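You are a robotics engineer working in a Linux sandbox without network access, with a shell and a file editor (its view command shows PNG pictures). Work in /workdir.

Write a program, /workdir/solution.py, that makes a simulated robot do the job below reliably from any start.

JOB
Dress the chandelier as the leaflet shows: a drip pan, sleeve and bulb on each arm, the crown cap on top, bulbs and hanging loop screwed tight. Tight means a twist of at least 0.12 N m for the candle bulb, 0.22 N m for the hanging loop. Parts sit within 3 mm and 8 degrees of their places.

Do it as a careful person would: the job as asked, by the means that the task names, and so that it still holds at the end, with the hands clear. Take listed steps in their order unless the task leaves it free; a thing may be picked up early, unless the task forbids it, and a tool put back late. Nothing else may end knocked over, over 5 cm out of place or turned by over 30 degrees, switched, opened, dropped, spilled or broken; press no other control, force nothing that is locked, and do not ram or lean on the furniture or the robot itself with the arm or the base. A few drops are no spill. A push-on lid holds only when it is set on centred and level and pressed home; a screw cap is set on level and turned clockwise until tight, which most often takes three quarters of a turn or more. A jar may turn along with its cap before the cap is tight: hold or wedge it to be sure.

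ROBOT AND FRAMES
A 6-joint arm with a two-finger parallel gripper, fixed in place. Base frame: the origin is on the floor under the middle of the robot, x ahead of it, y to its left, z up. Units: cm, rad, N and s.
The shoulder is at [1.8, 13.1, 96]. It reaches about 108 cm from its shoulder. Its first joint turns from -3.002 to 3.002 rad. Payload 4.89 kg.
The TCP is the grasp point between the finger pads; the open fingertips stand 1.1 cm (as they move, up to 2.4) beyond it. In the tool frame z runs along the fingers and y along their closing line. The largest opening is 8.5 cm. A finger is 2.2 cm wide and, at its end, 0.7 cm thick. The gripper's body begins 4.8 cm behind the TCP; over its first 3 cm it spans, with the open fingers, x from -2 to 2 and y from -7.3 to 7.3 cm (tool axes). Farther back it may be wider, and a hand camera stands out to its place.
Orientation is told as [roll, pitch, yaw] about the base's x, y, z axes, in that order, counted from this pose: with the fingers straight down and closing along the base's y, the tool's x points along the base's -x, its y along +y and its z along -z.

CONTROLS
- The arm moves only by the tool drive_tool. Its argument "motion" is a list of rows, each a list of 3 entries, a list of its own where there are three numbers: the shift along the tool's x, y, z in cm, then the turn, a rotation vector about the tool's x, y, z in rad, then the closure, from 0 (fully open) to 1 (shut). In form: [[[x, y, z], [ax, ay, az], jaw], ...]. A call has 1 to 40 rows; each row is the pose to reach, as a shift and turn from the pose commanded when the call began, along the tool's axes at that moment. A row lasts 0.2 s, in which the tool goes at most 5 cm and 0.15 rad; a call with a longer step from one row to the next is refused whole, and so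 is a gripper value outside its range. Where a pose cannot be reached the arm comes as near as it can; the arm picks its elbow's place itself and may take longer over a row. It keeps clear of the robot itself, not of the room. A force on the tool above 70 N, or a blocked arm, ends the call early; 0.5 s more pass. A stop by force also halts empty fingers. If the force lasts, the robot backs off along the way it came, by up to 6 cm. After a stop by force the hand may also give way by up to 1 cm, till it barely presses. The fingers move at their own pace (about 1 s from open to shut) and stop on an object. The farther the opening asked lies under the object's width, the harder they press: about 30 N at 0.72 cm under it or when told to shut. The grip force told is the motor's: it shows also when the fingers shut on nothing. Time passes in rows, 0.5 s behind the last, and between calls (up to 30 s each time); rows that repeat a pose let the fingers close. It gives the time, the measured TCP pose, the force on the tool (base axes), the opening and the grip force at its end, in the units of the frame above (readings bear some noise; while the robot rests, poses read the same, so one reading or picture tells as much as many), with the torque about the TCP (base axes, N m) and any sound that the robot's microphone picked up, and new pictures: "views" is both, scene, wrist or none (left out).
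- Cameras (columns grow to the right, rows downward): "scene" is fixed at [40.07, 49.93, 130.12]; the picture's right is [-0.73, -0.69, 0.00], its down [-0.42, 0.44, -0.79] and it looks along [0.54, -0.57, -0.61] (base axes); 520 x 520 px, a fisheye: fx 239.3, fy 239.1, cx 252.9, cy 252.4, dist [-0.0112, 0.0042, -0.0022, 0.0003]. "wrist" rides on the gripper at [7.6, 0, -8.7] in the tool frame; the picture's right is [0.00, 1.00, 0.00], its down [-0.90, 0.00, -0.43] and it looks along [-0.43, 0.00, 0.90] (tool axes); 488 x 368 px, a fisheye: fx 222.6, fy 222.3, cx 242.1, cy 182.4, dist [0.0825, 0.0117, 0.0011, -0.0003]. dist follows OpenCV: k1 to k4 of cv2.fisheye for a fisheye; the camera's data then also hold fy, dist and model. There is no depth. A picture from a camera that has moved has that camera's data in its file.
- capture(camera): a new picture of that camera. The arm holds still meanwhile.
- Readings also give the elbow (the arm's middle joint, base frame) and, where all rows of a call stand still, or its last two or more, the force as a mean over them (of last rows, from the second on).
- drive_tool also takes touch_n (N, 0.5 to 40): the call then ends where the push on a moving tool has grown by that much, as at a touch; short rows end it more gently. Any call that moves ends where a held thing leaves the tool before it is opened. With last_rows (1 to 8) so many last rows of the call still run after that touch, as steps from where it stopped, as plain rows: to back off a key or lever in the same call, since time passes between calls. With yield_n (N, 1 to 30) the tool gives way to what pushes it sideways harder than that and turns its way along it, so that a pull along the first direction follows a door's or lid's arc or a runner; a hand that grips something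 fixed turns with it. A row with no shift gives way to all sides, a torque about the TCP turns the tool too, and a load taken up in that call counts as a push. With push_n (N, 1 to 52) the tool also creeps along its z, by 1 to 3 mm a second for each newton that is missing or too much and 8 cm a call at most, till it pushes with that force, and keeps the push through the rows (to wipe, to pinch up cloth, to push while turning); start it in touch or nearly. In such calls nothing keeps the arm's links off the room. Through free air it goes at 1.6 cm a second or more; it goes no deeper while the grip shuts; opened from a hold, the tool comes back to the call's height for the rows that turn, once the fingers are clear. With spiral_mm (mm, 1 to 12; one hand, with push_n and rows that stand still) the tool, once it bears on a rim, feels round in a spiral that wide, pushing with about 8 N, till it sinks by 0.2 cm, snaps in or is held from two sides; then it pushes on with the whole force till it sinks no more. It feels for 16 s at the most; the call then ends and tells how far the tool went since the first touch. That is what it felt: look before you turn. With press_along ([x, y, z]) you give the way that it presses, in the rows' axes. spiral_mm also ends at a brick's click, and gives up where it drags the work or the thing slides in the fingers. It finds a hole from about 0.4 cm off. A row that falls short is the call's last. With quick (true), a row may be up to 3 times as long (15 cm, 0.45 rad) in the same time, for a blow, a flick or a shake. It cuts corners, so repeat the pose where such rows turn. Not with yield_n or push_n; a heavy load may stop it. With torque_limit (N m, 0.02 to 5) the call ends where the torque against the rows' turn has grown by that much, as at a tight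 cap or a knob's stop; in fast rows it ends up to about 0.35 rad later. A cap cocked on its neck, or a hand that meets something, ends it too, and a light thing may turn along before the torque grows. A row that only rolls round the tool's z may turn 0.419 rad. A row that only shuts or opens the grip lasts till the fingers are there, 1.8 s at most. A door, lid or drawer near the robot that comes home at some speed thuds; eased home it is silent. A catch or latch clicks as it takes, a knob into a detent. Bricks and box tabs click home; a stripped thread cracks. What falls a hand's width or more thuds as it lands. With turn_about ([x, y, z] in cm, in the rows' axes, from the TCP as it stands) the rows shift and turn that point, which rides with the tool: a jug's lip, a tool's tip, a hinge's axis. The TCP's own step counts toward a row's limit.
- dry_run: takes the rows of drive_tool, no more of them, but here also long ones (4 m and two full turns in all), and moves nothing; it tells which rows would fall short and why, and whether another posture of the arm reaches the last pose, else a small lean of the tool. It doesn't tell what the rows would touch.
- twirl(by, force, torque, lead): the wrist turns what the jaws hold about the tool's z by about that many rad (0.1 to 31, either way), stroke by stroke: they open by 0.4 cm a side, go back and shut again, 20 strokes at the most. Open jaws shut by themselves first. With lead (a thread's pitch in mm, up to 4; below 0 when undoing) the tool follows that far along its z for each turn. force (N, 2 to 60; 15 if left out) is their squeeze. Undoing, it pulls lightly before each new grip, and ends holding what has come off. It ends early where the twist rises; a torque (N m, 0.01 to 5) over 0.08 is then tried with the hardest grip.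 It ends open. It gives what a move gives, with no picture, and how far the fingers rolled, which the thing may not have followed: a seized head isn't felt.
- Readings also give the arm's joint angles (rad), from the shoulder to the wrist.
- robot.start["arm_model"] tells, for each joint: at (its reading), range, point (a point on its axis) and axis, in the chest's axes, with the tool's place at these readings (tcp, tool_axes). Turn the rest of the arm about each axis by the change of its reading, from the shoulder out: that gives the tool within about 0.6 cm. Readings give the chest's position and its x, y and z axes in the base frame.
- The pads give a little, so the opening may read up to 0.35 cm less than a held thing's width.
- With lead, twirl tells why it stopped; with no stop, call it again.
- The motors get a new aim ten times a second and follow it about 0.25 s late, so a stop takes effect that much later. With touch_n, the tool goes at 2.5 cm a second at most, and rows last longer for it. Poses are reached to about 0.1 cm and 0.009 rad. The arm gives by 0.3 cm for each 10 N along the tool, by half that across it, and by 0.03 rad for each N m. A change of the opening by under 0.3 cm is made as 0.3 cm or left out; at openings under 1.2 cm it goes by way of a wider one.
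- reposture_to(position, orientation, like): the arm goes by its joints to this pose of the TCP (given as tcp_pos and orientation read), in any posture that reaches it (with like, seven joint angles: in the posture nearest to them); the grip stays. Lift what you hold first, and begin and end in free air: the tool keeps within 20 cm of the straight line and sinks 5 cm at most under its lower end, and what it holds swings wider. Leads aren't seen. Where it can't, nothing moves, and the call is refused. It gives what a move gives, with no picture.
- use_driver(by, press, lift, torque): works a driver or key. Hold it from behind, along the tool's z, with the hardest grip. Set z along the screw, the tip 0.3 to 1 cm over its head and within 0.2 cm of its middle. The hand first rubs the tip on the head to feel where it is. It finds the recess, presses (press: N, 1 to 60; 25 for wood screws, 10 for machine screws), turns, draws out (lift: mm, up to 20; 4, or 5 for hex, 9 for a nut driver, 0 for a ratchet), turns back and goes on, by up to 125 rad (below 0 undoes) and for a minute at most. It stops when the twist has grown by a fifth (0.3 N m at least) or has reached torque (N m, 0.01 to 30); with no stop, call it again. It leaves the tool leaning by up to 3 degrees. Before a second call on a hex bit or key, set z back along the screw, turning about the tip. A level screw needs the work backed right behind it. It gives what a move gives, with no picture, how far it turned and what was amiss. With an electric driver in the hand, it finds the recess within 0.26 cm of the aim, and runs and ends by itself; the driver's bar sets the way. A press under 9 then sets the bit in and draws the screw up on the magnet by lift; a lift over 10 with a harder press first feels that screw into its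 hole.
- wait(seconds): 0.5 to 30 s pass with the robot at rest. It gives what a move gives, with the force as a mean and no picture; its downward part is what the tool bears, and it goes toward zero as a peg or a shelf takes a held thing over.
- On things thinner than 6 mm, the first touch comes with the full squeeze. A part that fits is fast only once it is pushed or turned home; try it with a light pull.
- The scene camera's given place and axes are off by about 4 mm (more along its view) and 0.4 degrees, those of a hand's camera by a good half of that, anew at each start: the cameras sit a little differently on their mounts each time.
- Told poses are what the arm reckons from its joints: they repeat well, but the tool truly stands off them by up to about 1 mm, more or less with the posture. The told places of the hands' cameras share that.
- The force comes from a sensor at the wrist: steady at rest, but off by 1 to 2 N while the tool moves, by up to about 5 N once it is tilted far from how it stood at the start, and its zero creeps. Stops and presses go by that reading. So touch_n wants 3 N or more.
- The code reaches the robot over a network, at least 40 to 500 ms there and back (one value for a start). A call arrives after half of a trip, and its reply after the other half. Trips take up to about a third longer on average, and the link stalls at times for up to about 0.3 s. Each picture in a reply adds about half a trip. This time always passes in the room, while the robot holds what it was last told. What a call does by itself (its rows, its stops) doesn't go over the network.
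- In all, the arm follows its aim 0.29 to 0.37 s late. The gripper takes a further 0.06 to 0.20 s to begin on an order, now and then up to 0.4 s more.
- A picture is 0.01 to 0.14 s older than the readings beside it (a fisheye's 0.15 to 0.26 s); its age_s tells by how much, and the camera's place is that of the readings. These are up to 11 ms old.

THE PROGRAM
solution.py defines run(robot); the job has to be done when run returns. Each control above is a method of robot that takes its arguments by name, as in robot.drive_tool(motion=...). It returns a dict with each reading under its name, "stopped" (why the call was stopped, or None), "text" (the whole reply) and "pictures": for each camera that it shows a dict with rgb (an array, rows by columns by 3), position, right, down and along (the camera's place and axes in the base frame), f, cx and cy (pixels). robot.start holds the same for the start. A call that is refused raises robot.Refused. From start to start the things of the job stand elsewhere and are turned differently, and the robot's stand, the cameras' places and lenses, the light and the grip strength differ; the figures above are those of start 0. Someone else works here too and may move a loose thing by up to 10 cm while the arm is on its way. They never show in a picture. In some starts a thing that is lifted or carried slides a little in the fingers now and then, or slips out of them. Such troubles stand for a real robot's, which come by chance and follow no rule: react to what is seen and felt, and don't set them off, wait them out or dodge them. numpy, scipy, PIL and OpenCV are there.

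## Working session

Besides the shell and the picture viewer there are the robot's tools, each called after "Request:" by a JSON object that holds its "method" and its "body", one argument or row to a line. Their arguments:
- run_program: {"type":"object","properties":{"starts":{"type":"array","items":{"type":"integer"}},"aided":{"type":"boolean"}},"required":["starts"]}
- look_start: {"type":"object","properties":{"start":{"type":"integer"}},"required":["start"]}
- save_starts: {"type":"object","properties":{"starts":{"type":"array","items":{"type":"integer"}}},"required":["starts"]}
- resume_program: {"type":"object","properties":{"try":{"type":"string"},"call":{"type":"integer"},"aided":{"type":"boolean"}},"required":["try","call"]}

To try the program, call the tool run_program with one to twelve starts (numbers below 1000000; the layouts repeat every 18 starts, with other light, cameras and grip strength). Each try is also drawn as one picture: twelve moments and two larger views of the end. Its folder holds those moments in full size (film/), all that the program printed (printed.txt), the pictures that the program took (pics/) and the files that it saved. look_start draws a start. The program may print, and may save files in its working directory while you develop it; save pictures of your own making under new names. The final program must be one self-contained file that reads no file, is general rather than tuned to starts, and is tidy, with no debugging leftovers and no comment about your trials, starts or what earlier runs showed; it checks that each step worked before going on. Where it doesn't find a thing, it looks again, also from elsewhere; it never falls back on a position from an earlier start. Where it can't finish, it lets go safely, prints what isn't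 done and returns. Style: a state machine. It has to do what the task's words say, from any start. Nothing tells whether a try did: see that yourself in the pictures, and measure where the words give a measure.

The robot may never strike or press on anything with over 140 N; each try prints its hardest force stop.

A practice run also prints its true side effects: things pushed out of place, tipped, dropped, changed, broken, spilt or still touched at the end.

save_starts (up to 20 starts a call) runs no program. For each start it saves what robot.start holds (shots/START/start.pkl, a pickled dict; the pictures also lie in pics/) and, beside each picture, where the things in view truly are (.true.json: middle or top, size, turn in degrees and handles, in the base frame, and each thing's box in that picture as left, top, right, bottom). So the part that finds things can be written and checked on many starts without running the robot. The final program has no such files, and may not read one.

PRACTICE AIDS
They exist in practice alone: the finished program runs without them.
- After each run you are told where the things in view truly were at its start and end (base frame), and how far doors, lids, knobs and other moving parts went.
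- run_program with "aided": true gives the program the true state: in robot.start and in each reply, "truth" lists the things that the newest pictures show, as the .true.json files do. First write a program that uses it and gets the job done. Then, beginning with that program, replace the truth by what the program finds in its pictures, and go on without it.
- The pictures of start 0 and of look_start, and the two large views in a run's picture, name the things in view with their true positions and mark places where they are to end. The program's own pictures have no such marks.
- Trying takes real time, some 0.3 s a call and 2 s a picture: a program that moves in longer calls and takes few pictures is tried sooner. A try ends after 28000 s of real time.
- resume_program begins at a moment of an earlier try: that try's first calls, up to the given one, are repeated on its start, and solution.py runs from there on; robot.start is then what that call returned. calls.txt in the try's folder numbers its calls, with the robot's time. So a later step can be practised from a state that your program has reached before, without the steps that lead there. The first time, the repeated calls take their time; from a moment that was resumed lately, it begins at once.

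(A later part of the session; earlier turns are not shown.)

Request:
{"method": "run_program", "body": {
  "starts": [0,1,4,6,7,9,11,13,16,17],
  "aided": true
}}

```text
start 0: the program ran to its end; ended at 3447 s after 1032 calls; force stops 0; side effects: none; picture: runs/051_start0/film.png
truly, at the start (base frame, cm): drip pan middle [74.1, 38.4, 74.8], turned 22.0 degrees; candle sleeve middle [65.7, 52.6, 77.5], turned 155.0 degrees; drip pan middle [61.1, 44.3, 74.8], turned 63.0 degrees; candle sleeve middle [64.7, 33.7, 77.5], turned 41.0 degrees; drip pan middle [72.0, 17.9, 74.8], turned -120.0 degrees; candle sleeve middle [59.8, 7.2, 77.5], turned 122.0 degrees; drip pan middle [50.2, 2.8, 74.8], turned -33.0 degrees; candle sleeve middle [79.3, 46.2, 77.5], turned 66.0 degrees; crown cap middle [57.9, -41.5, 74.7], turned -30.0 degrees; candle bulb middle [82.3, -11.0, 75.7], turned 140.0 degrees; candle bulb middle [51.7, -18.1, 75.7], turned 154.0 degrees; candle bulb middle [77.1, -8.8, 75.7], turned 31.0 degrees; candle bulb middle [87.5, 2.5, 75.7], turned 97.0 degrees; hanging loop middle [73.5, -39.2, 75.0], turned -5.0 degrees
truly, at the end (base frame, cm): drip pan middle [61.6, 14.8, 83.6], turned 61.0 degrees; candle sleeve middle [61.6, 14.9, 86.7], turned -29.0 degrees; drip pan middle [61.6, -5.0, 83.6], turned 61.0 degrees; candle sleeve middle [81.4, -4.9, 86.7], turned -151.0 degrees; drip pan middle [81.4, 14.9, 83.6], turned -112.0 degrees; candle sleeve middle [61.7, -4.9, 86.7], turned -67.0 degrees; drip pan middle [81.3, -4.9, 83.6], turned -44.0 degrees; candle sleeve middle [81.4, 14.9, 86.7], turned -134.0 degrees; crown cap middle [57.9, -41.5, 74.7], turned -30.0 degrees; candle bulb middle [61.6,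 -4.9, 94.4], turned 74.0 degrees; candle bulb middle [61.6, 14.9, 94.4], turned -36.0 degrees; candle bulb middle [55.4, 65.1, 75.7], turned -59.0 degrees; candle bulb middle [81.4, 14.9, 94.4], turned -36.0 degrees; hanging loop middle [73.5, -39.2, 75.0], turned -5.0 degrees
check: the candle bulb does not sit on its post
check: the candle bulb does not sit on its post
carry: stopped in row 5: the held thing left the tool; the commanded pose is now the measured one
approach: the candle bulb is no longer where it was
choose: no candle bulb is within reach
choose: no candle bulb is within reach
choose: no candle bulb is within reach
choose: no candle bulb is within reach
Not done: a candle bulb is not on.
Not done: a crown cap is not on.
Not done: a hanging loop is not on.

start 1: the program ran to its end; ended at 1053 s after 351 calls; force stops 0; side effects: none; picture: runs/051_start1/film.png
truly, at the start (base frame, cm): drip pan middle [89.8, -12.5, 74.8], turned -174.0 degrees; candle sleeve middle [88.2, -4.1, 77.5], turned -40.0 degrees; drip pan middle [63.7, -14.8, 74.8], turned -127.0 degrees; candle sleeve middle [64.4, -0.5, 77.5], turned -115.0 degrees; drip pan middle [78.8, 1.1, 74.8], turned -28.0 degrees; candle sleeve middle [66.3, -22.7, 77.5], turned -162.0 degrees; drip pan middle [39.2, -58.2, 74.8], turned 102.0 degrees; candle sleeve middle [50.2, -18.1, 77.5], turned 10.0 degrees; crown cap middle [58.9, -70.2, 74.7], turned -17.0 degrees; candle bulb middle [52.8, -24.8, 75.7], turned 120.0 degrees; candle bulb middle [66.2, -43.4, 75.7], turned -1.0 degrees; candle bulb middle [43.8, -66.3, 75.7], turned -160.0 degrees; candle bulb middle [23.0, -45.2, 75.7], turned 162.0 degrees; hanging loop middle [49.5, -40.1, 75.0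], turned 146.0 degrees
truly, at the end (base frame, cm): drip pan middle [61.2, -46.9, 83.6], turned -176.0 degrees; candle sleeve middle [75.2, -32.9, 86.7], turned 157.0 degrees; drip pan middle [47.2, -32.9, 83.6], turned 45.0 degrees; candle sleeve middle [61.2, -46.9, 86.7], turned 86.0 degrees; drip pan middle [61.2, -18.9, 83.6], turned -11.0 degrees; candle sleeve middle [61.1, -18.9, 86.7], turned 9.0 degrees; drip pan middle [75.2, -32.8, 83.6], turned 105.0 degrees; candle sleeve middle [47.2, -32.8, 86.7], turned -149.0 degrees; crown cap middle [58.9, -70.2, 74.7], turned -17.0 degrees; candle bulb middle [75.2, -32.9, 94.4], turned -111.0 degrees; candle bulb middle [47.2, -32.9, 94.4], turned -85.0 degrees; candle bulb middle [61.2, -18.9, 94.4], turned 98.0 degrees; candle bulb middle [61.2, -46.9, 94.4], turned 170.0 degrees; hanging loop middle [49.5, -40.1, 75.0], turned 146.0 degrees
approach: the drip pan is no longer where it was
carry: there is no way with the candle bulb
Not done: a crown cap is not on.
Not done: a hanging loop is not on.

start 4: the program ran to its end; ended at 1414 s after 394 calls; force stops 0; side effects: none; picture: runs/051_start4/film.png
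truly, at the start (base frame, cm): drip pan middle [90.7, -14.5, 74.8], turned -131.0 degrees; candle sleeve middle [69.9, -37.8, 77.5], turned -82.0 degrees; drip pan middle [87.0, 5.7, 74.8], turned 175.0 degrees; candle sleeve middle [78.2, -6.1, 77.5], turned 166.0 degrees; drip pan middle [50.5, -25.5, 74.8], turned 61.0 degrees; candle sleeve middle [63.6, -1.9, 77.5], turned -62.0 degrees; drip pan middle [24.9, -60.5, 74.8], turned -14.0 degrees; candle sleeve middle [65.9, -21.1, 77.5], turned 122.0 degrees; crown cap middle [60.2, -61.6, 74.7], turned -130.0 degrees; candle bulb middle [36.5, -27.4, 75.7], turned 73.0 degrees; candle bulb middle [39.7, -58.6, 75.7], turned -112.0 degrees; candle bulb middle [45.5, -18.2, 75.7], turned -121.0 degrees; candle bulb middle [42.2, -36.7, 75.7], turned -13.0 degrees; hanging loop middle [54.5, -42.5, 75.0], turned -138.0 degrees
truly, at the end (base frame, cm): drip pan middle [61.2, -18.9, 83.6], turned -137.0 degrees; candle sleeve middle [61.1, -18.8, 86.7], turned 94.0 degrees; drip pan middle [47.2, -33.0, 83.6], turned 176.0 degrees; candle sleeve middle [75.2, -32.9, 86.7], turned 7.0 degrees; drip pan middle [61.2, -46.8, 83.6], turned 74.0 degrees; candle sleeve middle [61.2, -46.8, 86.7], turned 140.0 degrees; drip pan middle [75.2, -32.9, 83.6], turned -13.0 degrees; candle sleeve middle [47.2, -32.9, 86.7], turned -39.0 degrees; crown cap middle [60.2, -61.6, 74.7], turned -130.0 degrees; candle bulb middle [47.2, -32.9, 94.4], turned 107.0 degrees; candle bulb middle [75.2, -32.9, 94.4], turned -110.0 degrees; candle bulb middle [61.2, -18.9, 94.4], turned 21.0 degrees; candle bulb middle [61.2, -46.9, 94.4], turned -90.0 degrees; hanging loop middle [35.3, -70.8, 75.0], turned 19.0 degrees
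check: the candle bulb does not sit on its post
Not done: a crown cap is not on.
Not done: a hanging loop is not on.

start 6: the program ran to its end; ended at 2670 s after 838 calls; force stops 0; side effects: ch bulb0 on the floor; picture: runs/051_start6/film.png
truly, at the start (base frame, cm): drip pan middle [85.2, -21.0, 74.8], turned 108.0 degrees; candle sleeve middle [75.0, -37.1, 77.5], turned -13.0 degrees; drip pan middle [97.9, -24.0, 74.8], turned 130.0 degrees; candle sleeve middle [81.7, -29.4, 77.5], turned 49.0 degrees; drip pan middle [57.0, -39.6, 74.8], turned -92.0 degrees; candle sleeve middle [86.2, -32.5, 77.5], turned 37.0 degrees; drip pan middle [39.2, -70.4, 74.8], turned 20.0 degrees; candle sleeve middle [80.3, -8.9, 77.5], turned -105.0 degrees; crown cap middle [59.4, -58.4, 74.7], turned -132.0 degrees; candle bulb middle [34.9, -60.4, 75.7], turned -158.0 degrees; candle bulb middle [45.0, -75.9, 75.7], turned -167.0 degrees; candle bulb middle [44.2, -41.2, 75.7], turned 128.0 degrees; candle bulb middle [51.7, -83.1, 75.7], turned -122.0 degrees; hanging loop middle [69.6, -62.5, 75.0], turned -91.0 degrees
truly, at the end (base frame, cm): drip pan middle [50.7, -50.6, 83.6], turned 110.0 degrees; candle sleeve middle [64.6, -64.6, 86.7], turned -13.0 degrees; drip pan middle [64.6, -64.6, 83.6], turned 131.0 degrees; candle sleeve middle [78.7, -50.5, 86.7], turned -111.0 degrees; drip pan middle [64.7, -36.5, 83.6], turned -87.0 degrees; candle sleeve middle [50.7, -50.6, 86.7], turned -127.0 degrees; drip pan middle [78.6, -50.5, 83.6], turned 71.0 degrees; candle sleeve middle [64.7, -36.6, 86.7], turned 65.0 degrees; crown cap middle [59.4, -58.4, 74.7], turned -132.0 degrees; candle bulb middle [86.0, 52.6, 1.7],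 turned -179.0 degrees; candle bulb middle [64.7, -36.6, 94.4], turned 115.0 degrees; candle bulb middle [78.7, -50.6, 94.4], turned 118.0 degrees; candle bulb middle [50.7, -50.6, 94.4], turned -80.0 degrees; hanging loop middle [23.5, -73.3, 75.0], turned 9.0 degrees
grip: the candle bulb is no longer where it was
check: the candle bulb does not sit on its post
approach: the candle bulb is no longer where it was
choose: no candle bulb is within reach
choose: no candle bulb is within reach
choose: no candle bulb is within reach
choose: no candle bulb is within reach
choose: no candle bulb is within reach
Not done: a candle bulb is not on.
Not done: a crown cap is not on.
Not done: a hanging loop is not on.

start 7: the program ran to its end; ended at 1104 s after 368 calls; force stops 0; side effects: none; picture: runs/051_start7/film.png
truly, at the start (base frame, cm): drip pan middle [85.1, -2.3, 74.8], turned -46.0 degrees; candle sleeve middle [74.1, -11.2, 77.5], turned 57.0 degrees; drip pan middle [67.4, -25.8, 74.8], turned 57.0 degrees; candle sleeve middle [46.2, -34.3, 77.5], turned -63.0 degrees; drip pan middle [91.4, -25.4, 74.8], turned 118.0 degrees; candle sleeve middle [60.8, -54.5, 77.5], turned -146.0 degrees; drip pan middle [68.3, -72.5, 74.8], turned 129.0 degrees; candle sleeve middle [75.7, -56.2, 77.5], turned 65.0 degrees; crown cap middle [71.6, -60.1, 74.7], turned -45.0 degrees; candle bulb middle [32.5, -67.0, 75.7], turned 176.0 degrees; candle bulb middle [26.1, -63.0, 75.7], turned -168.0 degrees; candle bulb middle [75.0, -48.3, 75.7], turned 9.0 degrees; candle bulb middle [82.2, -49.8, 75.7], turned 12.0 degrees; hanging loop middle [45.9, -81.5, 75.0], turned -162.0 degrees
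truly, at the end (base frame, cm): drip pan middle [64.7, -57.6, 83.6], turned -43.0 degrees; candle sleeve middle [50.7, -43.4, 86.7], turned -129.0 degrees; drip pan middle [64.7, -29.5, 83.6], turned 56.0 degrees; candle sleeve middle [64.7, -57.5, 86.7], turned 109.0 degrees; drip pan middle [50.6, -43.4, 83.6], turned 117.0 degrees; candle sleeve middle [78.7, -43.4, 86.7], turned 69.0 degrees; drip pan middle [78.7, -43.4, 83.6], turned 135.0 degrees; candle sleeve middle [64.8, -29.5, 86.7], turned -127.0 degrees; crown cap middle [40.6, -70.6, 74.7], turned -45.0 degrees; candle bulb middle [64.7, -29.5, 94.4], turned 93.0 degrees; candle bulb middle [78.7, -43.5, 94.4], turned 129.0 degrees; candle bulb middle [50.7, -43.5, 94.4], turned -42.0 degrees; candle bulb middle [64.7, -57.5, 94.4], turned 36.0 degrees; hanging loop middle [45.9, -81.5, 75.0], turned -162.0 degrees
grip: the drip pan is no longer where it was
Not done: a crown cap is not on.
Not done: a hanging loop is not on.

start 9: the program ran to its end; ended at 1456 s after 525 calls; force stops 0; side effects: none; picture: runs/051_start9/film.png
truly, at the start (base frame, cm): drip pan middle [22.6, 61.4, 74.8], turned 40.0 degrees; candle sleeve middle [21.3, 48.3, 77.5], turned 66.0 degrees; drip pan middle [10.9, 70.1, 74.8], turned 176.0 degrees; candle sleeve middle [15.1, 75.6, 77.5], turned -38.0 degrees; drip pan middle [33.5, 73.0, 74.8], turned -145.0 degrees; candle sleeve middle [42.4, 55.2, 77.5], turned -9.0 degrees; drip pan middle [71.3, 15.5, 74.8], turned 0.0 degrees; candle sleeve middle [36.7, 53.4, 77.5], turned -26.0 degrees; crown cap middle [45.0, 38.0, 74.7], turned -50.0 degrees; candle bulb middle [86.5, 34.7, 75.7], turned 98.0 degrees; candle bulb middle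 [65.6, 6.9, 75.7], turned -109.0 degrees; candle bulb middle [50.5, 27.2, 75.7], turned 54.0 degrees; candle bulb middle [62.9, 58.0, 75.7], turned -171.0 degrees; hanging loop middle [75.4, 54.1, 75.0], turned 25.0 degrees
truly, at the end (base frame, cm): drip pan middle [40.1, 47.1, 83.6], turned 42.0 degrees; candle sleeve middle [54.0, 33.0, 86.7], turned -122.0 degrees; drip pan middle [54.1, 33.1, 83.6], turned 173.0 degrees; candle sleeve middle [54.1, 60.9, 86.7], turned 131.0 degrees; drip pan middle [54.1, 61.1, 83.6], turned -146.0 degrees; candle sleeve middle [68.2, 47.0, 86.7], turned 160.0 degrees; drip pan middle [68.1, 47.0, 83.6], turned 0.0 degrees; candle sleeve middle [40.1, 47.1, 86.7], turned 148.0 degrees; crown cap middle [45.0, 38.0, 74.7], turned -50.0 degrees; candle bulb middle [54.1, 33.0, 94.4], turned -59.0 degrees; candle bulb middle [76.5, 80.1, 75.7], turned -173.0 degrees; candle bulb middle [40.1, 47.0, 94.4], turned -66.0 degrees; candle bulb middle [68.1, 47.0, 94.4], turned 74.0 degrees; hanging loop middle [75.4, 54.1, 75.0], turned 25.0 degrees
check: the candle bulb does not sit on its post
choose: no candle bulb is within reach
choose: no candle bulb is within reach
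choose: no candle bulb is within reach
choose: no candle bulb is within reach
choose: no candle bulb is within reach
choose: no candle bulb is within reach
choose: no candle bulb is within reach
Not done: a candle bulb is not on.
Not done: a crown cap is not on.
Not done: a hanging loop is not on.

start 11: the program ran to its end; ended at 3244 s after 1098 calls; force stops 0; side effects: ch bulb2 on the floor; picture: runs/051_start11/film.png
truly, at the start (base frame, cm): drip pan middle [45.4, -2.1, 74.8], turned 32.0 degrees; candle sleeve middle [43.1, 17.0, 77.5], turned -74.0 degrees; drip pan middle [49.3, 31.5, 74.8], turned 3.0 degrees; candle sleeve middle [60.1, -2.2, 77.5], turned 21.0 degrees; drip pan middle [50.1, 20.9, 74.8], turned 80.0 degrees; candle sleeve middle [52.9, -17.6, 77.5], turned 10.0 degrees; drip pan middle [80.4, -22.0, 74.8], turned 155.0 degrees; candle sleeve middle [66.5, 29.0, 77.5], turned 140.0 degrees; crown cap middle [64.2, -54.7, 74.7], turned 27.0 degrees; candle bulb middle [52.1, -56.7, 75.7], turned -126.0 degrees; candle bulb middle [77.6, -50.2, 75.7], turned 101.0 degrees; candle bulb middle [64.2, -6.0, 75.7], turned 60.0 degrees; candle bulb middle [52.2, -48.9, 75.7], turned -146.0 degrees; hanging loop middle [80.9, -39.0, 75.0], turned 45.0 degrees
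truly, at the end (base frame, cm): drip pan middle [71.5, -24.9, 83.6], turned 37.0 degrees; candle sleeve middle [51.6, -24.8, 86.7], turned 102.0 degrees; drip pan middle [51.6, -24.9, 83.6], turned 43.0 degrees; candle sleeve middle [71.5, -24.8, 86.7], turned -176.0 degrees; drip pan middle [51.6, -5.1, 83.6], turned 106.0 degrees; candle sleeve middle [51.6, -5.0, 86.7], turned 111.0 degrees; drip pan middle [71.4, -5.1, 83.6], turned 151.0 degrees; candle sleeve middle [71.4, -5.1, 86.7], turned -22.0 degrees; crown cap middle [64.2, -54.7, 74.7], turned 27.0 degrees; candle bulb middle [51.6, -24.9, 94.4], turned -111.0 degrees; candle bulb middle [71.4, -24.9, 94.4], turned -156.0 degrees; candle bulb middle [4.4, -64.0, 1.7], turned 146.0 degrees; candle bulb middle [71.4, -5.1, 94.4], turned 105.0 degrees; hanging loop middle [80.9, -39.0, 75.0], turned 45.0 degrees
check: the candle bulb does not sit on its post
study: the candle bulb cannot be made out
choose: no candle bulb is within reach
choose: no candle bulb is within reach
choose: no candle bulb is within reach
choose: no candle bulb is within reach
choose: no candle bulb is within reach
choose: no candle bulb is within reach
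Not done: a candle bulb is not on.
Not done: a crown cap is not on.
Not done: a hanging loop is not on.

start 13: the program ran to its end; ended at 2321 s after 736 calls; force stops 0; side effects: none; picture: runs/051_start13/film.png
truly, at the start (base frame, cm): drip pan middle [61.4, 44.5, 74.8], turned 41.0 degrees; candle sleeve middle [64.9, 22.2, 77.5], turned -18.0 degrees; drip pan middle [82.8, 41.3, 74.8], turned 151.0 degrees; candle sleeve middle [81.9, 11.6, 77.5], turned -167.0 degrees; drip pan middle [75.1, 49.9, 74.8], turned 95.0 degrees; candle sleeve middle [58.6, 33.8, 77.5], turned 71.0 degrees; drip pan middle [80.6, -39.5, 74.8], turned 158.0 degrees; candle sleeve middle [66.7, 13.8, 77.5], turned -77.0 degrees; crown cap middle [79.8, -13.8, 74.7], turned 124.0 degrees; candle bulb middle [63.3, -11.4, 75.7], turned 120.0 degrees; candle bulb middle [69.3, -41.1, 75.7], turned -156.0 degrees; candle bulb middle [98.0, -35.8, 75.7], turned 128.0 degrees; candle bulb middle [64.7, 0.1, 75.7], turned 157.0 degrees; hanging loop middle [90.6, -5.5, 75.0], turned 50.0 degrees
truly, at the end (base frame, cm): drip pan middle [66.6, -9.9, 83.6], turned 34.0 degrees; candle sleeve middle [66.6, 10.0, 86.7], turned 153.0 degrees; drip pan middle [66.6, 9.9, 83.6], turned 168.0 degrees; candle sleeve middle [66.6, -10.0, 86.7], turned 3.0 degrees; drip pan middle [86.4, -9.9, 83.6], turned 106.0 degrees; candle sleeve middle [86.4, 9.9, 86.7], turned -119.0 degrees; drip pan middle [86.4, 9.9, 83.6], turned -172.0 degrees; candle sleeve middle [86.4, -9.9, 86.7], turned 92.0 degrees; crown cap middle [79.8, -13.8, 74.7], turned 124.0 degrees; candle bulb middle [86.4, 9.9, 94.4], turned -145.0 degrees; candle bulb middle [66.6, -9.9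, 94.4], turned 132.0 degrees; candle bulb middle [86.4, -9.9, 94.4], turned 146.0 degrees; candle bulb middle [66.6, 9.9, 94.4], turned 140.0 degrees; hanging loop middle [72.7, 33.2, 75.0], turned 107.0 degrees
check: the candle bulb does not sit on its post
study: the candle bulb cannot be made out
grip: stopped in row 6: the arm was blocked (forearm on something outside); the commanded pose is now the measured one
carry: stopped in row 16: the held thing left the tool; the commanded pose is now the measured one
approach: the candle bulb is no longer where it was
align: the bulb is held end for end
Not done: a crown cap is not on.
Not done: a hanging loop is not on.

start 16: the program ran to its end; ended at 3850 s after 1237 calls; force stops 0; side effects: none; picture: runs/051_start16/film.png
truly, at the start (base frame, cm): drip pan middle [80.9, -5.5, 74.8], turned 150.0 degrees; candle sleeve middle [75.8, -26.3, 77.5], turned 107.0 degrees; drip pan middle [93.1, -1.8, 74.8], turned 20.0 degrees; candle sleeve middle [49.8, -30.1, 77.5], turned 59.0 degrees; drip pan middle [64.2, -24.3, 74.8], turned 128.0 degrees; candle sleeve middle [51.2, -22.6, 77.5], turned 104.0 degrees; drip pan middle [52.8, -50.7, 74.8], turned 116.0 degrees; candle sleeve middle [68.4, -29.6, 77.5], turned 77.0 degrees; crown cap middle [41.5, -67.3, 74.7], turned 166.0 degrees; candle bulb middle [30.0, -62.3, 75.7], turned 152.0 degrees; candle bulb middle [65.2, -47.0, 75.7], turned -74.0 degrees; candle bulb middle [42.4, -38.8, 75.7], turned -75.0 degrees; candle bulb middle [68.5, -58.4, 75.7], turned 39.0 degrees; hanging loop middle [63.9, -66.1, 75.0], turned 95.0 degrees
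truly, at the end (base frame, cm): drip pan middle [57.6, -22.4, 83.6], turned 152.0 degrees; candle sleeve middle [43.7, -36.4, 86.7], turned -82.0 degrees; drip pan middle [57.6, -50.4, 83.6], turned 31.0 degrees; candle sleeve middle [57.7, -22.5, 86.7], turned -91.0 degrees; drip pan middle [71.7, -36.5, 83.6], turned 130.0 degrees; candle sleeve middle [57.6, -50.3, 86.7], turned -91.0 degrees; drip pan middle [43.7, -36.4, 83.6], turned 70.0 degrees; candle sleeve middle [71.6, -36.4, 86.7], turned -113.0 degrees; crown cap middle [41.5, -67.3, 74.7], turned 166.0 degrees; candle bulb middle [71.6, -36.4, 94.4], turned -113.0 degrees; candle bulb middle [57.6, -50.4, 94.4], turned -82.0 degrees; candle bulb middle [19.0, -5.2, 6.3], turned -158.0 degrees; candle bulb middle [43.6, -36.4, 94.4], turned 86.0 degrees; hanging loop middle [63.9, -66.1, 75.0], turned 95.0 degrees
check: the candle bulb does not sit on its post
check: the candle bulb does not sit on its post
study: the candle bulb cannot be made out
grip: stopped in row 3: the force on the tool changed by as much as was asked; the commanded pose now lies on the row's line, as far along as the tool got
grip: stopped in row 3: the force on the tool changed by as much as was asked; the commanded pose now lies on the row's line, as far along as the tool got
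grip: stopped in row 4: the force on the tool changed by as much as was asked; the commanded pose now lies on the row's line, as far along as the tool got
grip: stopped in row 3: the force on the tool changed by as much as was asked; the commanded pose now lies on the row's line, as far along as the tool got
grip: stopped in row 3: the force on the tool changed by as much as was asked; the commanded pose now lies on the row's line, as far along as the tool got
Not done: a candle bulb is not on.
Not done: a crown cap is not on.
Not done: a hanging loop is not on.

start 17: the program ran to its end; ended at 3709 s after 1051 calls; force stops 0; side effects: ch bulb2 on the floor; picture: runs/051_start17/film.png
truly, at the start (base frame, cm): drip pan middle [70.2, -19.3, 74.8], turned 149.0 degrees; candle sleeve middle [48.8, -16.6, 77.5], turned -32.0 degrees; drip pan middle [80.7, -25.9, 74.8], turned -13.0 degrees; candle sleeve middle [36.1, -29.7, 77.5], turned 79.0 degrees; drip pan middle [58.7, -35.4, 74.8], turned -109.0 degrees; candle sleeve middle [48.6, -55.1, 77.5], turned -94.0 degrees; drip pan middle [13.9, -52.3, 74.8], turned 142.0 degrees; candle sleeve middle [65.2, -5.1, 77.5], turned 154.0 degrees; crown cap middle [31.7, -66.5, 74.7], turned -9.0 degrees; candle bulb middle [23.0, -76.7, 75.7], turned -61.0 degrees; candle bulb middle [39.5, -30.8, 75.7], turned -62.0 degrees; candle bulb middle [28.1, -37.7, 75.7], turned -118.0 degrees; candle bulb middle [47.2, -61.7, 75.7], turned 143.0 degrees; hanging loop middle [10.6, -60.3, 75.0], turned 105.0 degrees
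truly, at the end (base frame, cm): drip pan middle [50.6, -57.5, 83.6], turned 157.0 degrees; candle sleeve middle [36.5, -43.5, 86.7], turned 144.0 degrees; drip pan middle [64.6, -43.5, 83.6], turned -12.0 degrees; candle sleeve middle [50.5, -57.4, 86.7], turned -113.0 degrees; drip pan middle [50.5, -29.5, 83.6], turned -103.0 degrees; candle sleeve middle [50.5, -29.6, 86.7], turned 115.0 degrees; drip pan middle [36.5, -43.6, 83.6], turned 145.0 degrees; candle sleeve middle [64.6, -43.5, 86.7], turned -43.0 degrees; crown cap middle [31.7, -66.5, 74.7], turned -9.0 degrees; candle bulb middle [64.5, -43.5, 94.4], turned -89.0 degrees; candle bulb middle [36.5, -43.5, 94.4], turned 44.0 degrees; candle bulb middle [17.1, -24.7, 1.7], turned -65.0 degrees; candle bulb middle [50.5, -57.5, 94.4], turned -177.0 degrees; hanging loop middle [10.6, -60.3, 75.0], turned 105.0 degrees
approach: the drip pan is no longer where it was
check: the candle bulb does not sit on its post
study: the candle bulb cannot be made out
choose: no candle bulb is within reach
choose: no candle bulb is within reach
choose: no candle bulb is within reach
choose: no candle bulb is within reach
choose: no candle bulb is within reach
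Not done: a candle bulb is not on.
Not done: a crown cap is not on.
Not done: a hanging loop is not on.
```

```bash
cd /workdir/dev; cp solution_050.py ../solution.py; md5sum ../solution.py
for r in ../runs/051_*; do echo "#### $r"; awk '/INJECT/{on=1} on&&/INJECT|STRAY|spiral|MISHAP|   post |   hand |== insert|touch_.*row/{print} /== choose|== survey/{on=0}' $r/log.txt | sed -e 's/the force on the tool changed.*/TOUCH/' -e 's/candle bulb//' -e 's/ T \[[^]]*\]//' -e 's/ at \[.*T\[/ T[/' | cut -c1-150; done > /tmp/inj.txt; wc /tmp/inj.txt; head -c 14000 /tmp/inj.txt
```

```text
aee7cab0a2d9d55299965d8babb85b65  ../solution.py
  292  4127 22014 /tmp/inj.txt
#### ../runs/051_start0
   INJECT -6.5 fix True pitch 50
   hand pic62  match 0.70 seen 0.46 T[82.2, 18.3, 97.4] -66.0 6 d=[-0.03  0.02 -0.01]
== insert call 253 clock 837.2  fitted 8 
   #255 n15 touch_ [81.32 13.75 96.18] e [ 0.05 -0.05  1.32] [ 3 -1  0] F [-2.2  4.6 -3.1] w 3.4 17.3 row 7: TOUCH
   #256 n3 push_n spiral [81.78 13.55 94.68] e [ 0.47 -0.2  -1.49] [-20  -3  -1] F [-2.3  4.2 -2.1] w 3.4 17.1 row 3: it sank and bears again, or is h
   STRAY -0.15
   post pic63  match 0.18 seen 1.00 T[75.7, 34.2, 75.7] -62.0 90 d=[ -5.7   19.4  -18.74]
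   post pic66  match 0.20 seen 4.00 T[75.7, 34.2, 75.7] -62.0 90 d=[ -5.69  19.38 -18.66]
   post pic68  match 0.22 seen 6.00 T[75.7, 34.2, 75.7] -62.0 90 d=[ -5.81  19.4  -18.56]
!! MISHAP check Mishap('the  does not sit on its post')
   INJECT 5.5 fix True pitch 50
   hand pic89  match 0.51 seen 0.52 T[60.9, 11.2, 98.0] 76.0 5 d=[-0.07  0.02  0.16]
== insert call 338 clock 1131.2  fitted 9 
   #340 n15 touch_ [61.81 15.89 95.82] e [-0.02 -0.    1.18] [-2 -4  0] F [ 1.  -5.   4.6] w 3.44 17.3 row 8: TOUCH
   #341 n3 push_n spiral [62.23 15.63 94.34] e [ 0.43 -0.24 -1.5 ] [-40   8 -12] F [ 1.4 -5.2  4.6] w 3.44 16.7 row 3: it sank and bears again, or is 
   STRAY 0.18
   post pic90  match 0.10 seen 1.00 T[81.4, 14.9, 94.4] -36.0 0 d=[19.74  0.1   0.08]
   post pic93  match 0.18 seen 4.00 T[81.4, 14.9, 94.4] -36.0 0 d=[19.79  0.15  0.21]
   post pic95  match 0.20 seen 6.00 T[59.5, 21.6, 75.7] 79.0 90 d=[ -2.13   6.85 -18.39]
!! MISHAP check Mishap('the  does not sit on its post')
   INJECT 5.6 fix False pitch 70
!! MISHAP carry Mishap('stopped in row 5: the held thing left the tool; the commanded pose is now the measured one')
#### ../runs/051_start1
   INJECT 6.1 fix True pitch 60
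   hand pic69  match 0.71 seen 0.58 T[62.3, -22.3, 97.9] 107.0 6 d=[-0.01 -0.03 -0.02]
== insert call 256 clock 751.0  fitted 8 
   #258 n15 touch_ [ 60.7  -17.78  95.67] e [-0.04  0.03  1.2 ] [-3 -4  0] F [-0.3 -2.8  4.1] w 3.44 18.8 row 7: TOUCH
   #259 n3 push_n spiral [ 60.61 -17.53  94.94] e [-0.16  0.28 -0.72] [10 -8  0] F [-0.3 -2.9  4.1] w 3.41 18.1 row 3: it sank and bears again, or is 
   STRAY -0.31
   hand pic70  match 0.78 seen 0.55 T[62.5, -22.2, 97.9] 97.0 4 d=[-0.01  0.01  0.03]
== insert call 262 clock 766.5  fitted 8 
   #264 n15 touch_ [ 60.76 -17.75  94.93] e [0.03 0.02 0.39] [ 3 -1  2] F [ 0.1 -2.6  4.1] w 3.41 18.8 row 14: TOUCH
   post pic71  match 0.69 seen 1.00 T[61.2, -18.9, 94.4] 98.0 0 d=[-0.03  0.02 -0.08]
   INJECT 8.6 fix False pitch 90
!! MISHAP carry Mishap('there is no way with the ')
   #285 n14 touch_ [79.82  3.36 77.05] e [ 0.06 -0.02  0.41] [-2 -4 -2] F [0.4 2.  1.4] w 3.41 18.6 row 14: TOUCH
   INJECT 6.2 fix True pitch 50
   hand pic81  match 0.68 seen 0.53 T[47.8, -29.4, 97.8] -88.0 6 d=[-0.05  0.04 -0.02]
== insert call 323 clock 957.4  fitted 10 
   #325 n16 touch_ [ 47.05 -34.12  95.76] e [0.01 0.01 1.17] [0 3 0] F [-1.1  2.   1. ] w 3.41 18.7 row 8: TOUCH
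   #326 n3 push_n spiral [ 46.93 -34.25  94.95] e [-0.11 -0.15 -0.79] [-1  5  0] F [-1.6  2.1  0.9] w 3.44 15.6 row 3: it sank and bears again, or is 
   STRAY -0.14
   post pic82  match 0.79 seen 1.00 T[47.2, -32.9, 94.4] -85.0 0 d=[-0.    0.09 -0.11]
   INJECT -6.2 fix True pitch 70
   hand pic85  match 0.66 seen 0.60 T[64.4, -48.2, 97.8] 160.0 6 d=[-0.14  0.07  0.07]
== insert call 342 clock 1020.1  fitted 11 
   #344 n15 touch_ [ 60.21 -46.53  95.77] e [-0.03  0.03  1.14] [ 1 -3  0] F [-0.7 -2.3  3.9] w 3.44 17.5 row 9: TOUCH
   #345 n3 push_n spiral [ 60.35 -46.57  95.11] e [ 0.13 -0.02 -0.66] [-14 -21   1] F [-0.8 -2.8  4.1] w 3.41 16.9 row 3: it sank and bears again, or 
   STRAY 0.11
   post pic86  match 0.62 seen 1.00 T[61.2, -46.9, 94.4] 170.0 0 d=[-0.07  0.   -0.04]
#### ../runs/051_start11
   INJECT 5.8 fix True pitch 50
   hand pic53  match 0.65 seen 0.56 T[72.6, -8.5, 97.8] 109.0 6 d=[-0.06  0.05 -0.11]
== insert call 216 clock 653.9  fitted 8 
   #218 n15 touch_ [71.21 -4.04 95.87] e [-0.02 -0.01  1.3 ] [-1  0 -1] F [-1.   3.1 -0.8] w 3.48 16.2 row 8: TOUCH
   #219 n3 push_n spiral [71.04 -3.81 95.15] e [-0.2   0.25 -0.71] [-20   0 -34] F [-0.7  3.1 -1. ] w 3.48 15.9 row 3: it sank and bears again, or is 
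   STRAY -0.26
   #220 n16 touch_ [71.04 -3.82 95.19] e [-1.25  3.5  -3.23] [-10   9 -34] F [-1.8  4.2 -4.9] w 3.48 15.9 row 3: TOUCH
   post pic54  match 0.62 seen 1.00 T[71.4, -5.1, 94.4] 105.0 0 d=[-0.16  0.02 -0.15]
   INJECT -5.7 fix True pitch 80
   hand pic57  match 0.78 seen 0.68 T[72.2, -21.6, 97.6] -157.0 6 d=[-0.05 -0.19 -0.15]
== insert call 238 clock 732.0  fitted 9 
   #240 n15 touch_ [ 71.31 -26.11  95.82] e [0.03 0.06 1.42] [2 3 7] F [ 2.7 -2.7 -2.5] w 3.41 17.7 row 6: TOUCH
   #241 n3 push_n spiral [ 71.22 -25.8   95.04] e [-0.05  0.4  -0.77] [20 -9 -1] F [ 2.3 -2.6 -2. ] w 3.41 17.6 row 3: it sank and bears again, or is 
   STRAY 0.35
   #242 n15 touch_ [ 71.23 -25.79  95.04] e [-0.69 -3.06 -3.21] [22 -6  6] F [ 2.1 -4.1 -5. ] w 3.41 17.6 row 3: TOUCH
   post pic58  match 0.68 seen 1.00 T[71.4, -24.9, 94.4] -156.0 0 d=[-0.01 -0.   -0.05]
   INJECT -7.7 fix False pitch 57
   hand pic61  match 0.71 seen 0.62 T[51.7, -1.6, 97.8] -21.0 8 d=[-0.02 -0.    0.12]
== insert call 264 clock 835.1  fitted 10 
   #266 n16 touch_ [51.6  -6.71 96.19] e [ 0.04 -0.03  1.15] [2 3 1] F [ 2.4 -2.8 -1.2] w 3.48 15.3 row 8: TOUCH
   #267 n3 push_n spiral [51.83 -7.37 94.81] e [ 0.31 -0.7  -1.36] [-4  3  3] F [ 2.6 -3.  -1.6] w 3.48 15.8 row 3: it sank and bears again, or is hel
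   STRAY -0.69
   post pic62  match 0.31 seen 1.00 T[71.4, -5.1, 94.4] 105.0 0 d=[19.76  0.04  0.04]
   post pic65  match 0.26 seen 4.00 T[71.4, -5.1, 94.4] 105.0 0 d=[19.7   0.1  -0.06]
   post pic67  match 0.25 seen 6.00 T[71.4, -5.1, 94.4] 105.0 0 d=[19.71  0.09 -0.04]
!! MISHAP check Mishap('the  does not sit on its post')
#### ../runs/051_start13
   INJECT 7.2 fix False pitch 80
   hand pic54  match 0.61 seen 0.66 T[69.3, 7.7, 97.6] 140.0 7 d=[ 0.01 -0.03 -0.15]
== insert call 225 clock 665.3  fitted 8 
   #227 n15 touch_ [65.82 10.83 95.49] e [-0.02  0.02  1.36] [ 3 -4  3] F [-1.4 -0.7  1.3] w 3.44 17.6 row 7: TOUCH
   #228 n3 push_n spiral [65.75 10.75 94.85] e [-0.11 -0.08 -0.64] [-15  -3 -51] F [-1.1  0.2  0.9] w 3.44 17.1 row 3: it sank and bears again, or is 
   STRAY -0.02
   post pic55  match 0.63 seen 1.00 T[66.6, 9.9, 94.4] 140.0 0 d=[-0.06 -0.14 -0.17]
   INJECT 8.4 fix True pitch 60
   hand pic58  match 0.67 seen 0.56 T[68.3, -13.0, 97.7] 132.0 6 d=[-0.04 -0.11 -0.03]
== insert call 249 clock 759.2  fitted 9 
   #251 n15 touch_ [66.1  -8.78 95.49] e [ 0.01 -0.01  1.13] [ 1 -4  2] F [-2.1 -1.1  2.1] w 3.39 17.3 row 8: TOUCH
   #252 n3 push_n spiral [65.78 -8.52 94.72] e [-0.26  0.25 -0.78] [ 7 -1 -7] F [-1.4 -0.8  2.6] w 3.39 16.9 row 3: it sank and bears again, or is hel
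   STRAY -0.37
   hand pic59  match 0.70 seen 0.63 T[68.4, -12.9, 98.0] 130.0 4 d=[-0.39  0.28 -0.11]
== insert call 255 clock 775.2  fitted 9 
   #257 n16 touch_ [66.   -8.74 94.71] e [-0.12  0.05  0.26] [-3  0  0] F [-2.2 -0.4  2.2] w 3.39 16.9 row 15: TOUCH
   post pic60  match 0.72 seen 1.00 T[66.6, -9.9, 94.4] 132.0 0 d=[-0.08 -0.16 -0.09]
   INJECT 6.4 fix True pitch 40
   hand pic63  match 0.86 seen 0.66 T[85.7, 5.2, 98.1] -114.0 6 d=[0.12 0.55 0.17]
== insert call 276 clock 850.9  fitted 10 
   post pic64  match 0.41 seen 1.00 T[66.6, 9.9, 94.4] 140.0 0 d=[-19.76  -0.11  -0.05]
   post pic67  match 0.28 seen 4.00 T[66.6, 9.9, 94.4] 140.0 0 d=[-19.78  -0.05   0.13]
   post pic67  match 0.28 seen 4.00 T[66.6, 9.9, 94.4] 140.0 0 d=[-19.78  -0.05   0.13]
!! MISHAP check Mishap('the  does not sit on its post')
   INJECT -6.1 fix False pitch 50
   hand pic227  match 0.49 seen 0.53 T[87.3, 7.0, 97.4] 53.0 16 d=[-0.09  0.21 -0.02]
!! MISHAP align Mishap('the bulb is held end for end')
   #703 n14 touch_ [ 63.42 -41.67  76.78] e [-0.03  0.13  0.28] [ 3  0 -2] F [-1.5 -0.9 -1.5] w 3.39 16.8 row 12: TOUCH
#### ../runs/051_start16
   INJECT -6.9 fix True pitch 50
   hand pic55  match 0.72 seen 0.51 T[72.3, -33.0, 97.7] -113.0 7 d=[ 0.05 -0.01  0.1 ]
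== insert call 230 clock 697.4  fitted 8 
   #232 n15 touch_ [ 71.25 -37.37  96.05] e [0.01 0.   1.17] [1 1 0] F [-1.5  0.8  3.5] w 3.4 21.4 row 8: TOUCH
   #233 n3 push_n spiral [ 71.48 -37.23  95.24] e [ 0.19  0.14 -0.81] [12 -2 -2] F [-1.   0.9  3.5] w 3.4 20.6 row 3: it sank and bears again, or is h
   STRAY 0.19
   post pic56  match 0.82 seen 1.00 T[71.6, -36.4, 94.4] -113.0 0 d=[ 0.11  0.04 -0.11]
   INJECT -8.8 fix True pitch 40
   hand pic59  match 0.72 seen 0.52 T[56.3, -25.6, 97.7] 81.0 9 d=[-0.   -0.    0.06]
== insert call 253 clock 792.9  fitted 9 
   #255 n15 touch_ [ 57.95 -21.43  96.5 ] e [ 0.06 -0.01  1.1 ] [-7  0  1] F [-1.2 -0.8 -0.5] w 3.4 21.3 row 8: TOUCH
   #256 n3 push_n spiral [ 57.72 -20.98  95.11] e [-0.22  0.43 -1.38] [22 -7  1] F [-1.6 -0.7 -0.7] w 3.4 20.3 row 3: it sank and bears again, or is h
   STRAY -0.36
   hand pic60  match 0.71 seen 0.55 T[56.5, -25.7, 97.9] 82.0 22 d=[ 0.03 -0.12  0.21]
== insert call 259 clock 818.7  fitted 9 
   post pic61  match 0.32 seen 1.00 T[71.6, -36.4, 94.4] -113.0 0 d=[ 14.   -13.99   0.  ]
   post pic64  match 0.22 seen 4.00 T[71.6, -36.4, 94.4] -113.0 0 d=[ 14.   -13.97  -0.03]
   post pic66  match 0.19 seen 6.00 T[71.6, -36.4, 94.4] -113.0 0 d=[ 14.   -13.99  -0.07]
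!! MISHAP check Mishap('the  does not sit on its post')
   INJECT -8.3 fix False pitch 50
   hand pic123  match 0.50 seen 0.52 T[59.3, -53.2, 97.5] 109.0 11 d=[-0.03  0.11 -0.01]
== insert call 423 clock 1336.7  fitted 10 
   #425 n15 touch_ [ 57.2  -49.48  96.17] e [0.03 0.04 1.32] [-3 -4  2] F [-2.2  1.1  1. ] w 3.4 20.2 row 7: TOUCH
   #426 n3 push_n spiral [ 56.85 -49.06  94.78] e [-0.31  0.49 -1.38] [16 12  1] F [-2.7  1.4  1.7] w 3.4 21.0 row 3: it sank and bears again, or is h
   STRAY -0.56
   post pic124  match 0.09 seen 1.00 T[43.6, -36.4, 94.4] 86.0 0 d=[-13.97  14.01  -0.01]
   post pic127  match 0.13 seen 4.00 T[43.6, -36.4, 94.4] 86.0 0 d=[-13.95  14.05   0.05]
   post pic129  match 0.17 seen 6.00 T[43.6, -36.4, 94.4] 86.0 0 d=[-13.95  14.03   0.04]
!! MISHAP check Mishap('the  does not sit on its post')
#### ../runs/051_start17
   INJECT -8.0 fix True pitch 50
   hand pic72  match 0.78 seen 0.56 T[65.2, -40.2, 97.6] -89.0 13 d=[-0.07 -0.05  0.14]
   hand pic73  match 0.78 seen 0.56 T[65.2, -40.1, 97.8] -89.0 1 d=[-0.1  -0.11  0.14]
== insert call 267 clock 923.5  fitted 8 
   #269 n15 touch_ [ 64.32 -44.68  95.45] e [-0.07  0.07  0.46] [ 0 -4  1] F [ 2.6 -0.1  0.5] w 3.41 24.4 row 13: TOUCH
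   post pic74  match 0.82 seen 1.00 T[64.5, -43.5, 94.4] -89.0 0 d=[-0.1   0.03 -0.04]
   INJECT 7.1 fix True pitch 50
   hand pic77  match 0.61 seen 0.56 T[49.9, -33.0, 97.8] 79.0 7 d=[-0.08 -0.05  0.07]
== insert call 289 clock 1005.2  fitted 9 
   #291 n15 touch_ [ 50.97 -28.45  95.74] e [ 0.03 -0.03  1.16] [-5  6 -3] F [ 0.2  0.9 -0.4] w 3.48 26.5 row 9: TOUCH
   #292 n3 push_n spiral [ 51.4  -28.75  94.27] e [ 0.44 -0.29 -1.48] [-43  -2  -7] F [-0.3  0.5 -0.9] w 3.48 26.7 row 3: it sank and bears again, or 
   STRAY 0.23
   post pic78  match 0.17 seen 1.00 T[64.5, -43.5, 94.4] -89.0 0 d=[ 13.9  -14.04  -0.04]
   post pic81  match 0.21 seen 4.00 T[64.5, -43.5, 94.4] -89.0 0 d=[ 13.87 -14.09   0.05]
   post pic83  match 0.21 seen 6.00 T[64.5, -43.5, 94.4] -89.0 0 d=[ 13.87 -14.11   0.06]
!! MISHAP check Mishap('the  does not sit on its post')
   INJECT 7.2 fix False pitch 50
   hand pic141  match 0.71 seen 0.54 T[54.4, -57.5, 98.1] -174.0 6 d=[-0.03 -0.06  0.01]
== insert call 461 clock 1664.6  fitted 10 
   #463 n15 touch_ [ 49.42 -57.34  95.74] e [0.01 0.02 1.17] [ 0 -6  0] F [ 3.  -0.1 -0.3] w 3.45 27.6 row 8: TOUCH
   #464 n3 push_n spiral [ 49.02 -57.47  95.03] e [-0.4  -0.13 -0.7 ] [ 8 18 -4] F [ 3.5 -0.4  1. ] w 3.45 27.3 row 3: it sank and bears again, or is 
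   STRAY -0.39
   post pic142  match 0.50 seen 1.00 T[50.5, -57.5, 94.4] -177.0 0 d=[-0.09 -0.06  0.02]
#### ../runs/051_start4
   INJECT 6.2 fix True pitch 50
   hand pic55  match 0.66 seen 0.54 T[75.7, -29.2, 97.8] -111.0 6 d=[0.02 0.03 0.08]
== insert call 233 clock 802.4  fitted 8 
   #235 n16 touch_ [ 75.01 -33.8   95.75] e [-0.02  0.01  1.18] [ 0 -2  0] F [-0.6  0.   1.1] w 3.41 18.2 row 9: TOUCH
   #236 n3 push_n spiral [ 74.96 -34.19  95.02] e [-0.08 -0.38 -0.75] [2 8 0] F [-1.5 -0.3  0.4] w 3.41 18.5 row 3: it sank and bears again, or is hel
   STRAY -0.38
   #237 n16 touch_ [ 74.96 -34.19  95.02] e [-0.64 -3.71 -3.4 ] [4 7 9] F [-1.9 -1.3 -1.9] w 3.41 18.6 row 3: TOUCH
   post pic56  match 0.89 seen 1.00 T[75.2, -32.9, 94.4] -110.0 0 d=[ 0.03 -0.04 -0.06]
   INJECT -8.0 fix False pitch 81
   hand pic59  match 0.75 seen 0.63 T[62.3, -22.1, 97.7] 110.0 8 d=[-0.07  0.01  0.07]
== insert call 257 clock 911.2  fitted 9 
   #259 n16 touch_ [ 60.89 -17.67  95.59] e [0.01 0.05 1.18] [ 1 -5  3] F [ 0.3 -1.8  1.7] w 3.48 17.9 row 8: TOUCH
   #260 n3 push_n spiral [ 61.   -18.17  94.96] e [ 0.11 -0.43 -0.62] [-23   7   1] F [ 0.5 -1.7  2.8] w 3.48 19.0 row 3: it sank and bears again, or 
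   STRAY 0.47
   post pic60  match 0.10 seen 1.00 T[75.2, -32.9, 94.4] -110.0 0 d=[ 13.98 -14.1    0.05]
   post pic63  match 0.15 seen 4.00 T[75.2, -32.9, 94.4] -110.0 0 d=[ 13.98 -14.08   0.02]
   post pic65  match 0.14 seen 6.00 T[75.2, -32.9, 94.4] -110.0 0 d=[ 14.   -14.07   0.12]
!! MISHAP check Mishap('the  does not sit on its post')
   INJECT 6.7 fix True pitch 50
   hand pic85  match 0.66 seen 0.57 T[57.8, -20.0, 97.9] 20.0 6 d=[-0.08 -0.    0.09]
== insert call 342 clock 1219.9  fitted 10 
   #344 n15 touch_ [ 62.33 -18.33  95.68] e [0.02 0.04 1.1 ] [-2 -1  1] F [-0.8 -0.3  0. ] w 3.48 19.1 row 9: TOUCH
   #345 n3 push_n spiral [ 62.73 -18.22  95.07] e [ 0.45  0.18 -0.6 ] [-10  -8   4] F [-0.7 -0.3  0.3] w 3.48 19.5 row 3: it sank and bears again, or 
   STRAY -0.45
   hand pic86  match 0.64 seen 0.56 T[57.7, -20.1, 97.9] 21.0 4 d=[-0.19 -0.08  0.13]
== insert call 348 clock 1238.9  fitted 10 
   #350 n15 touch_ [ 6
```

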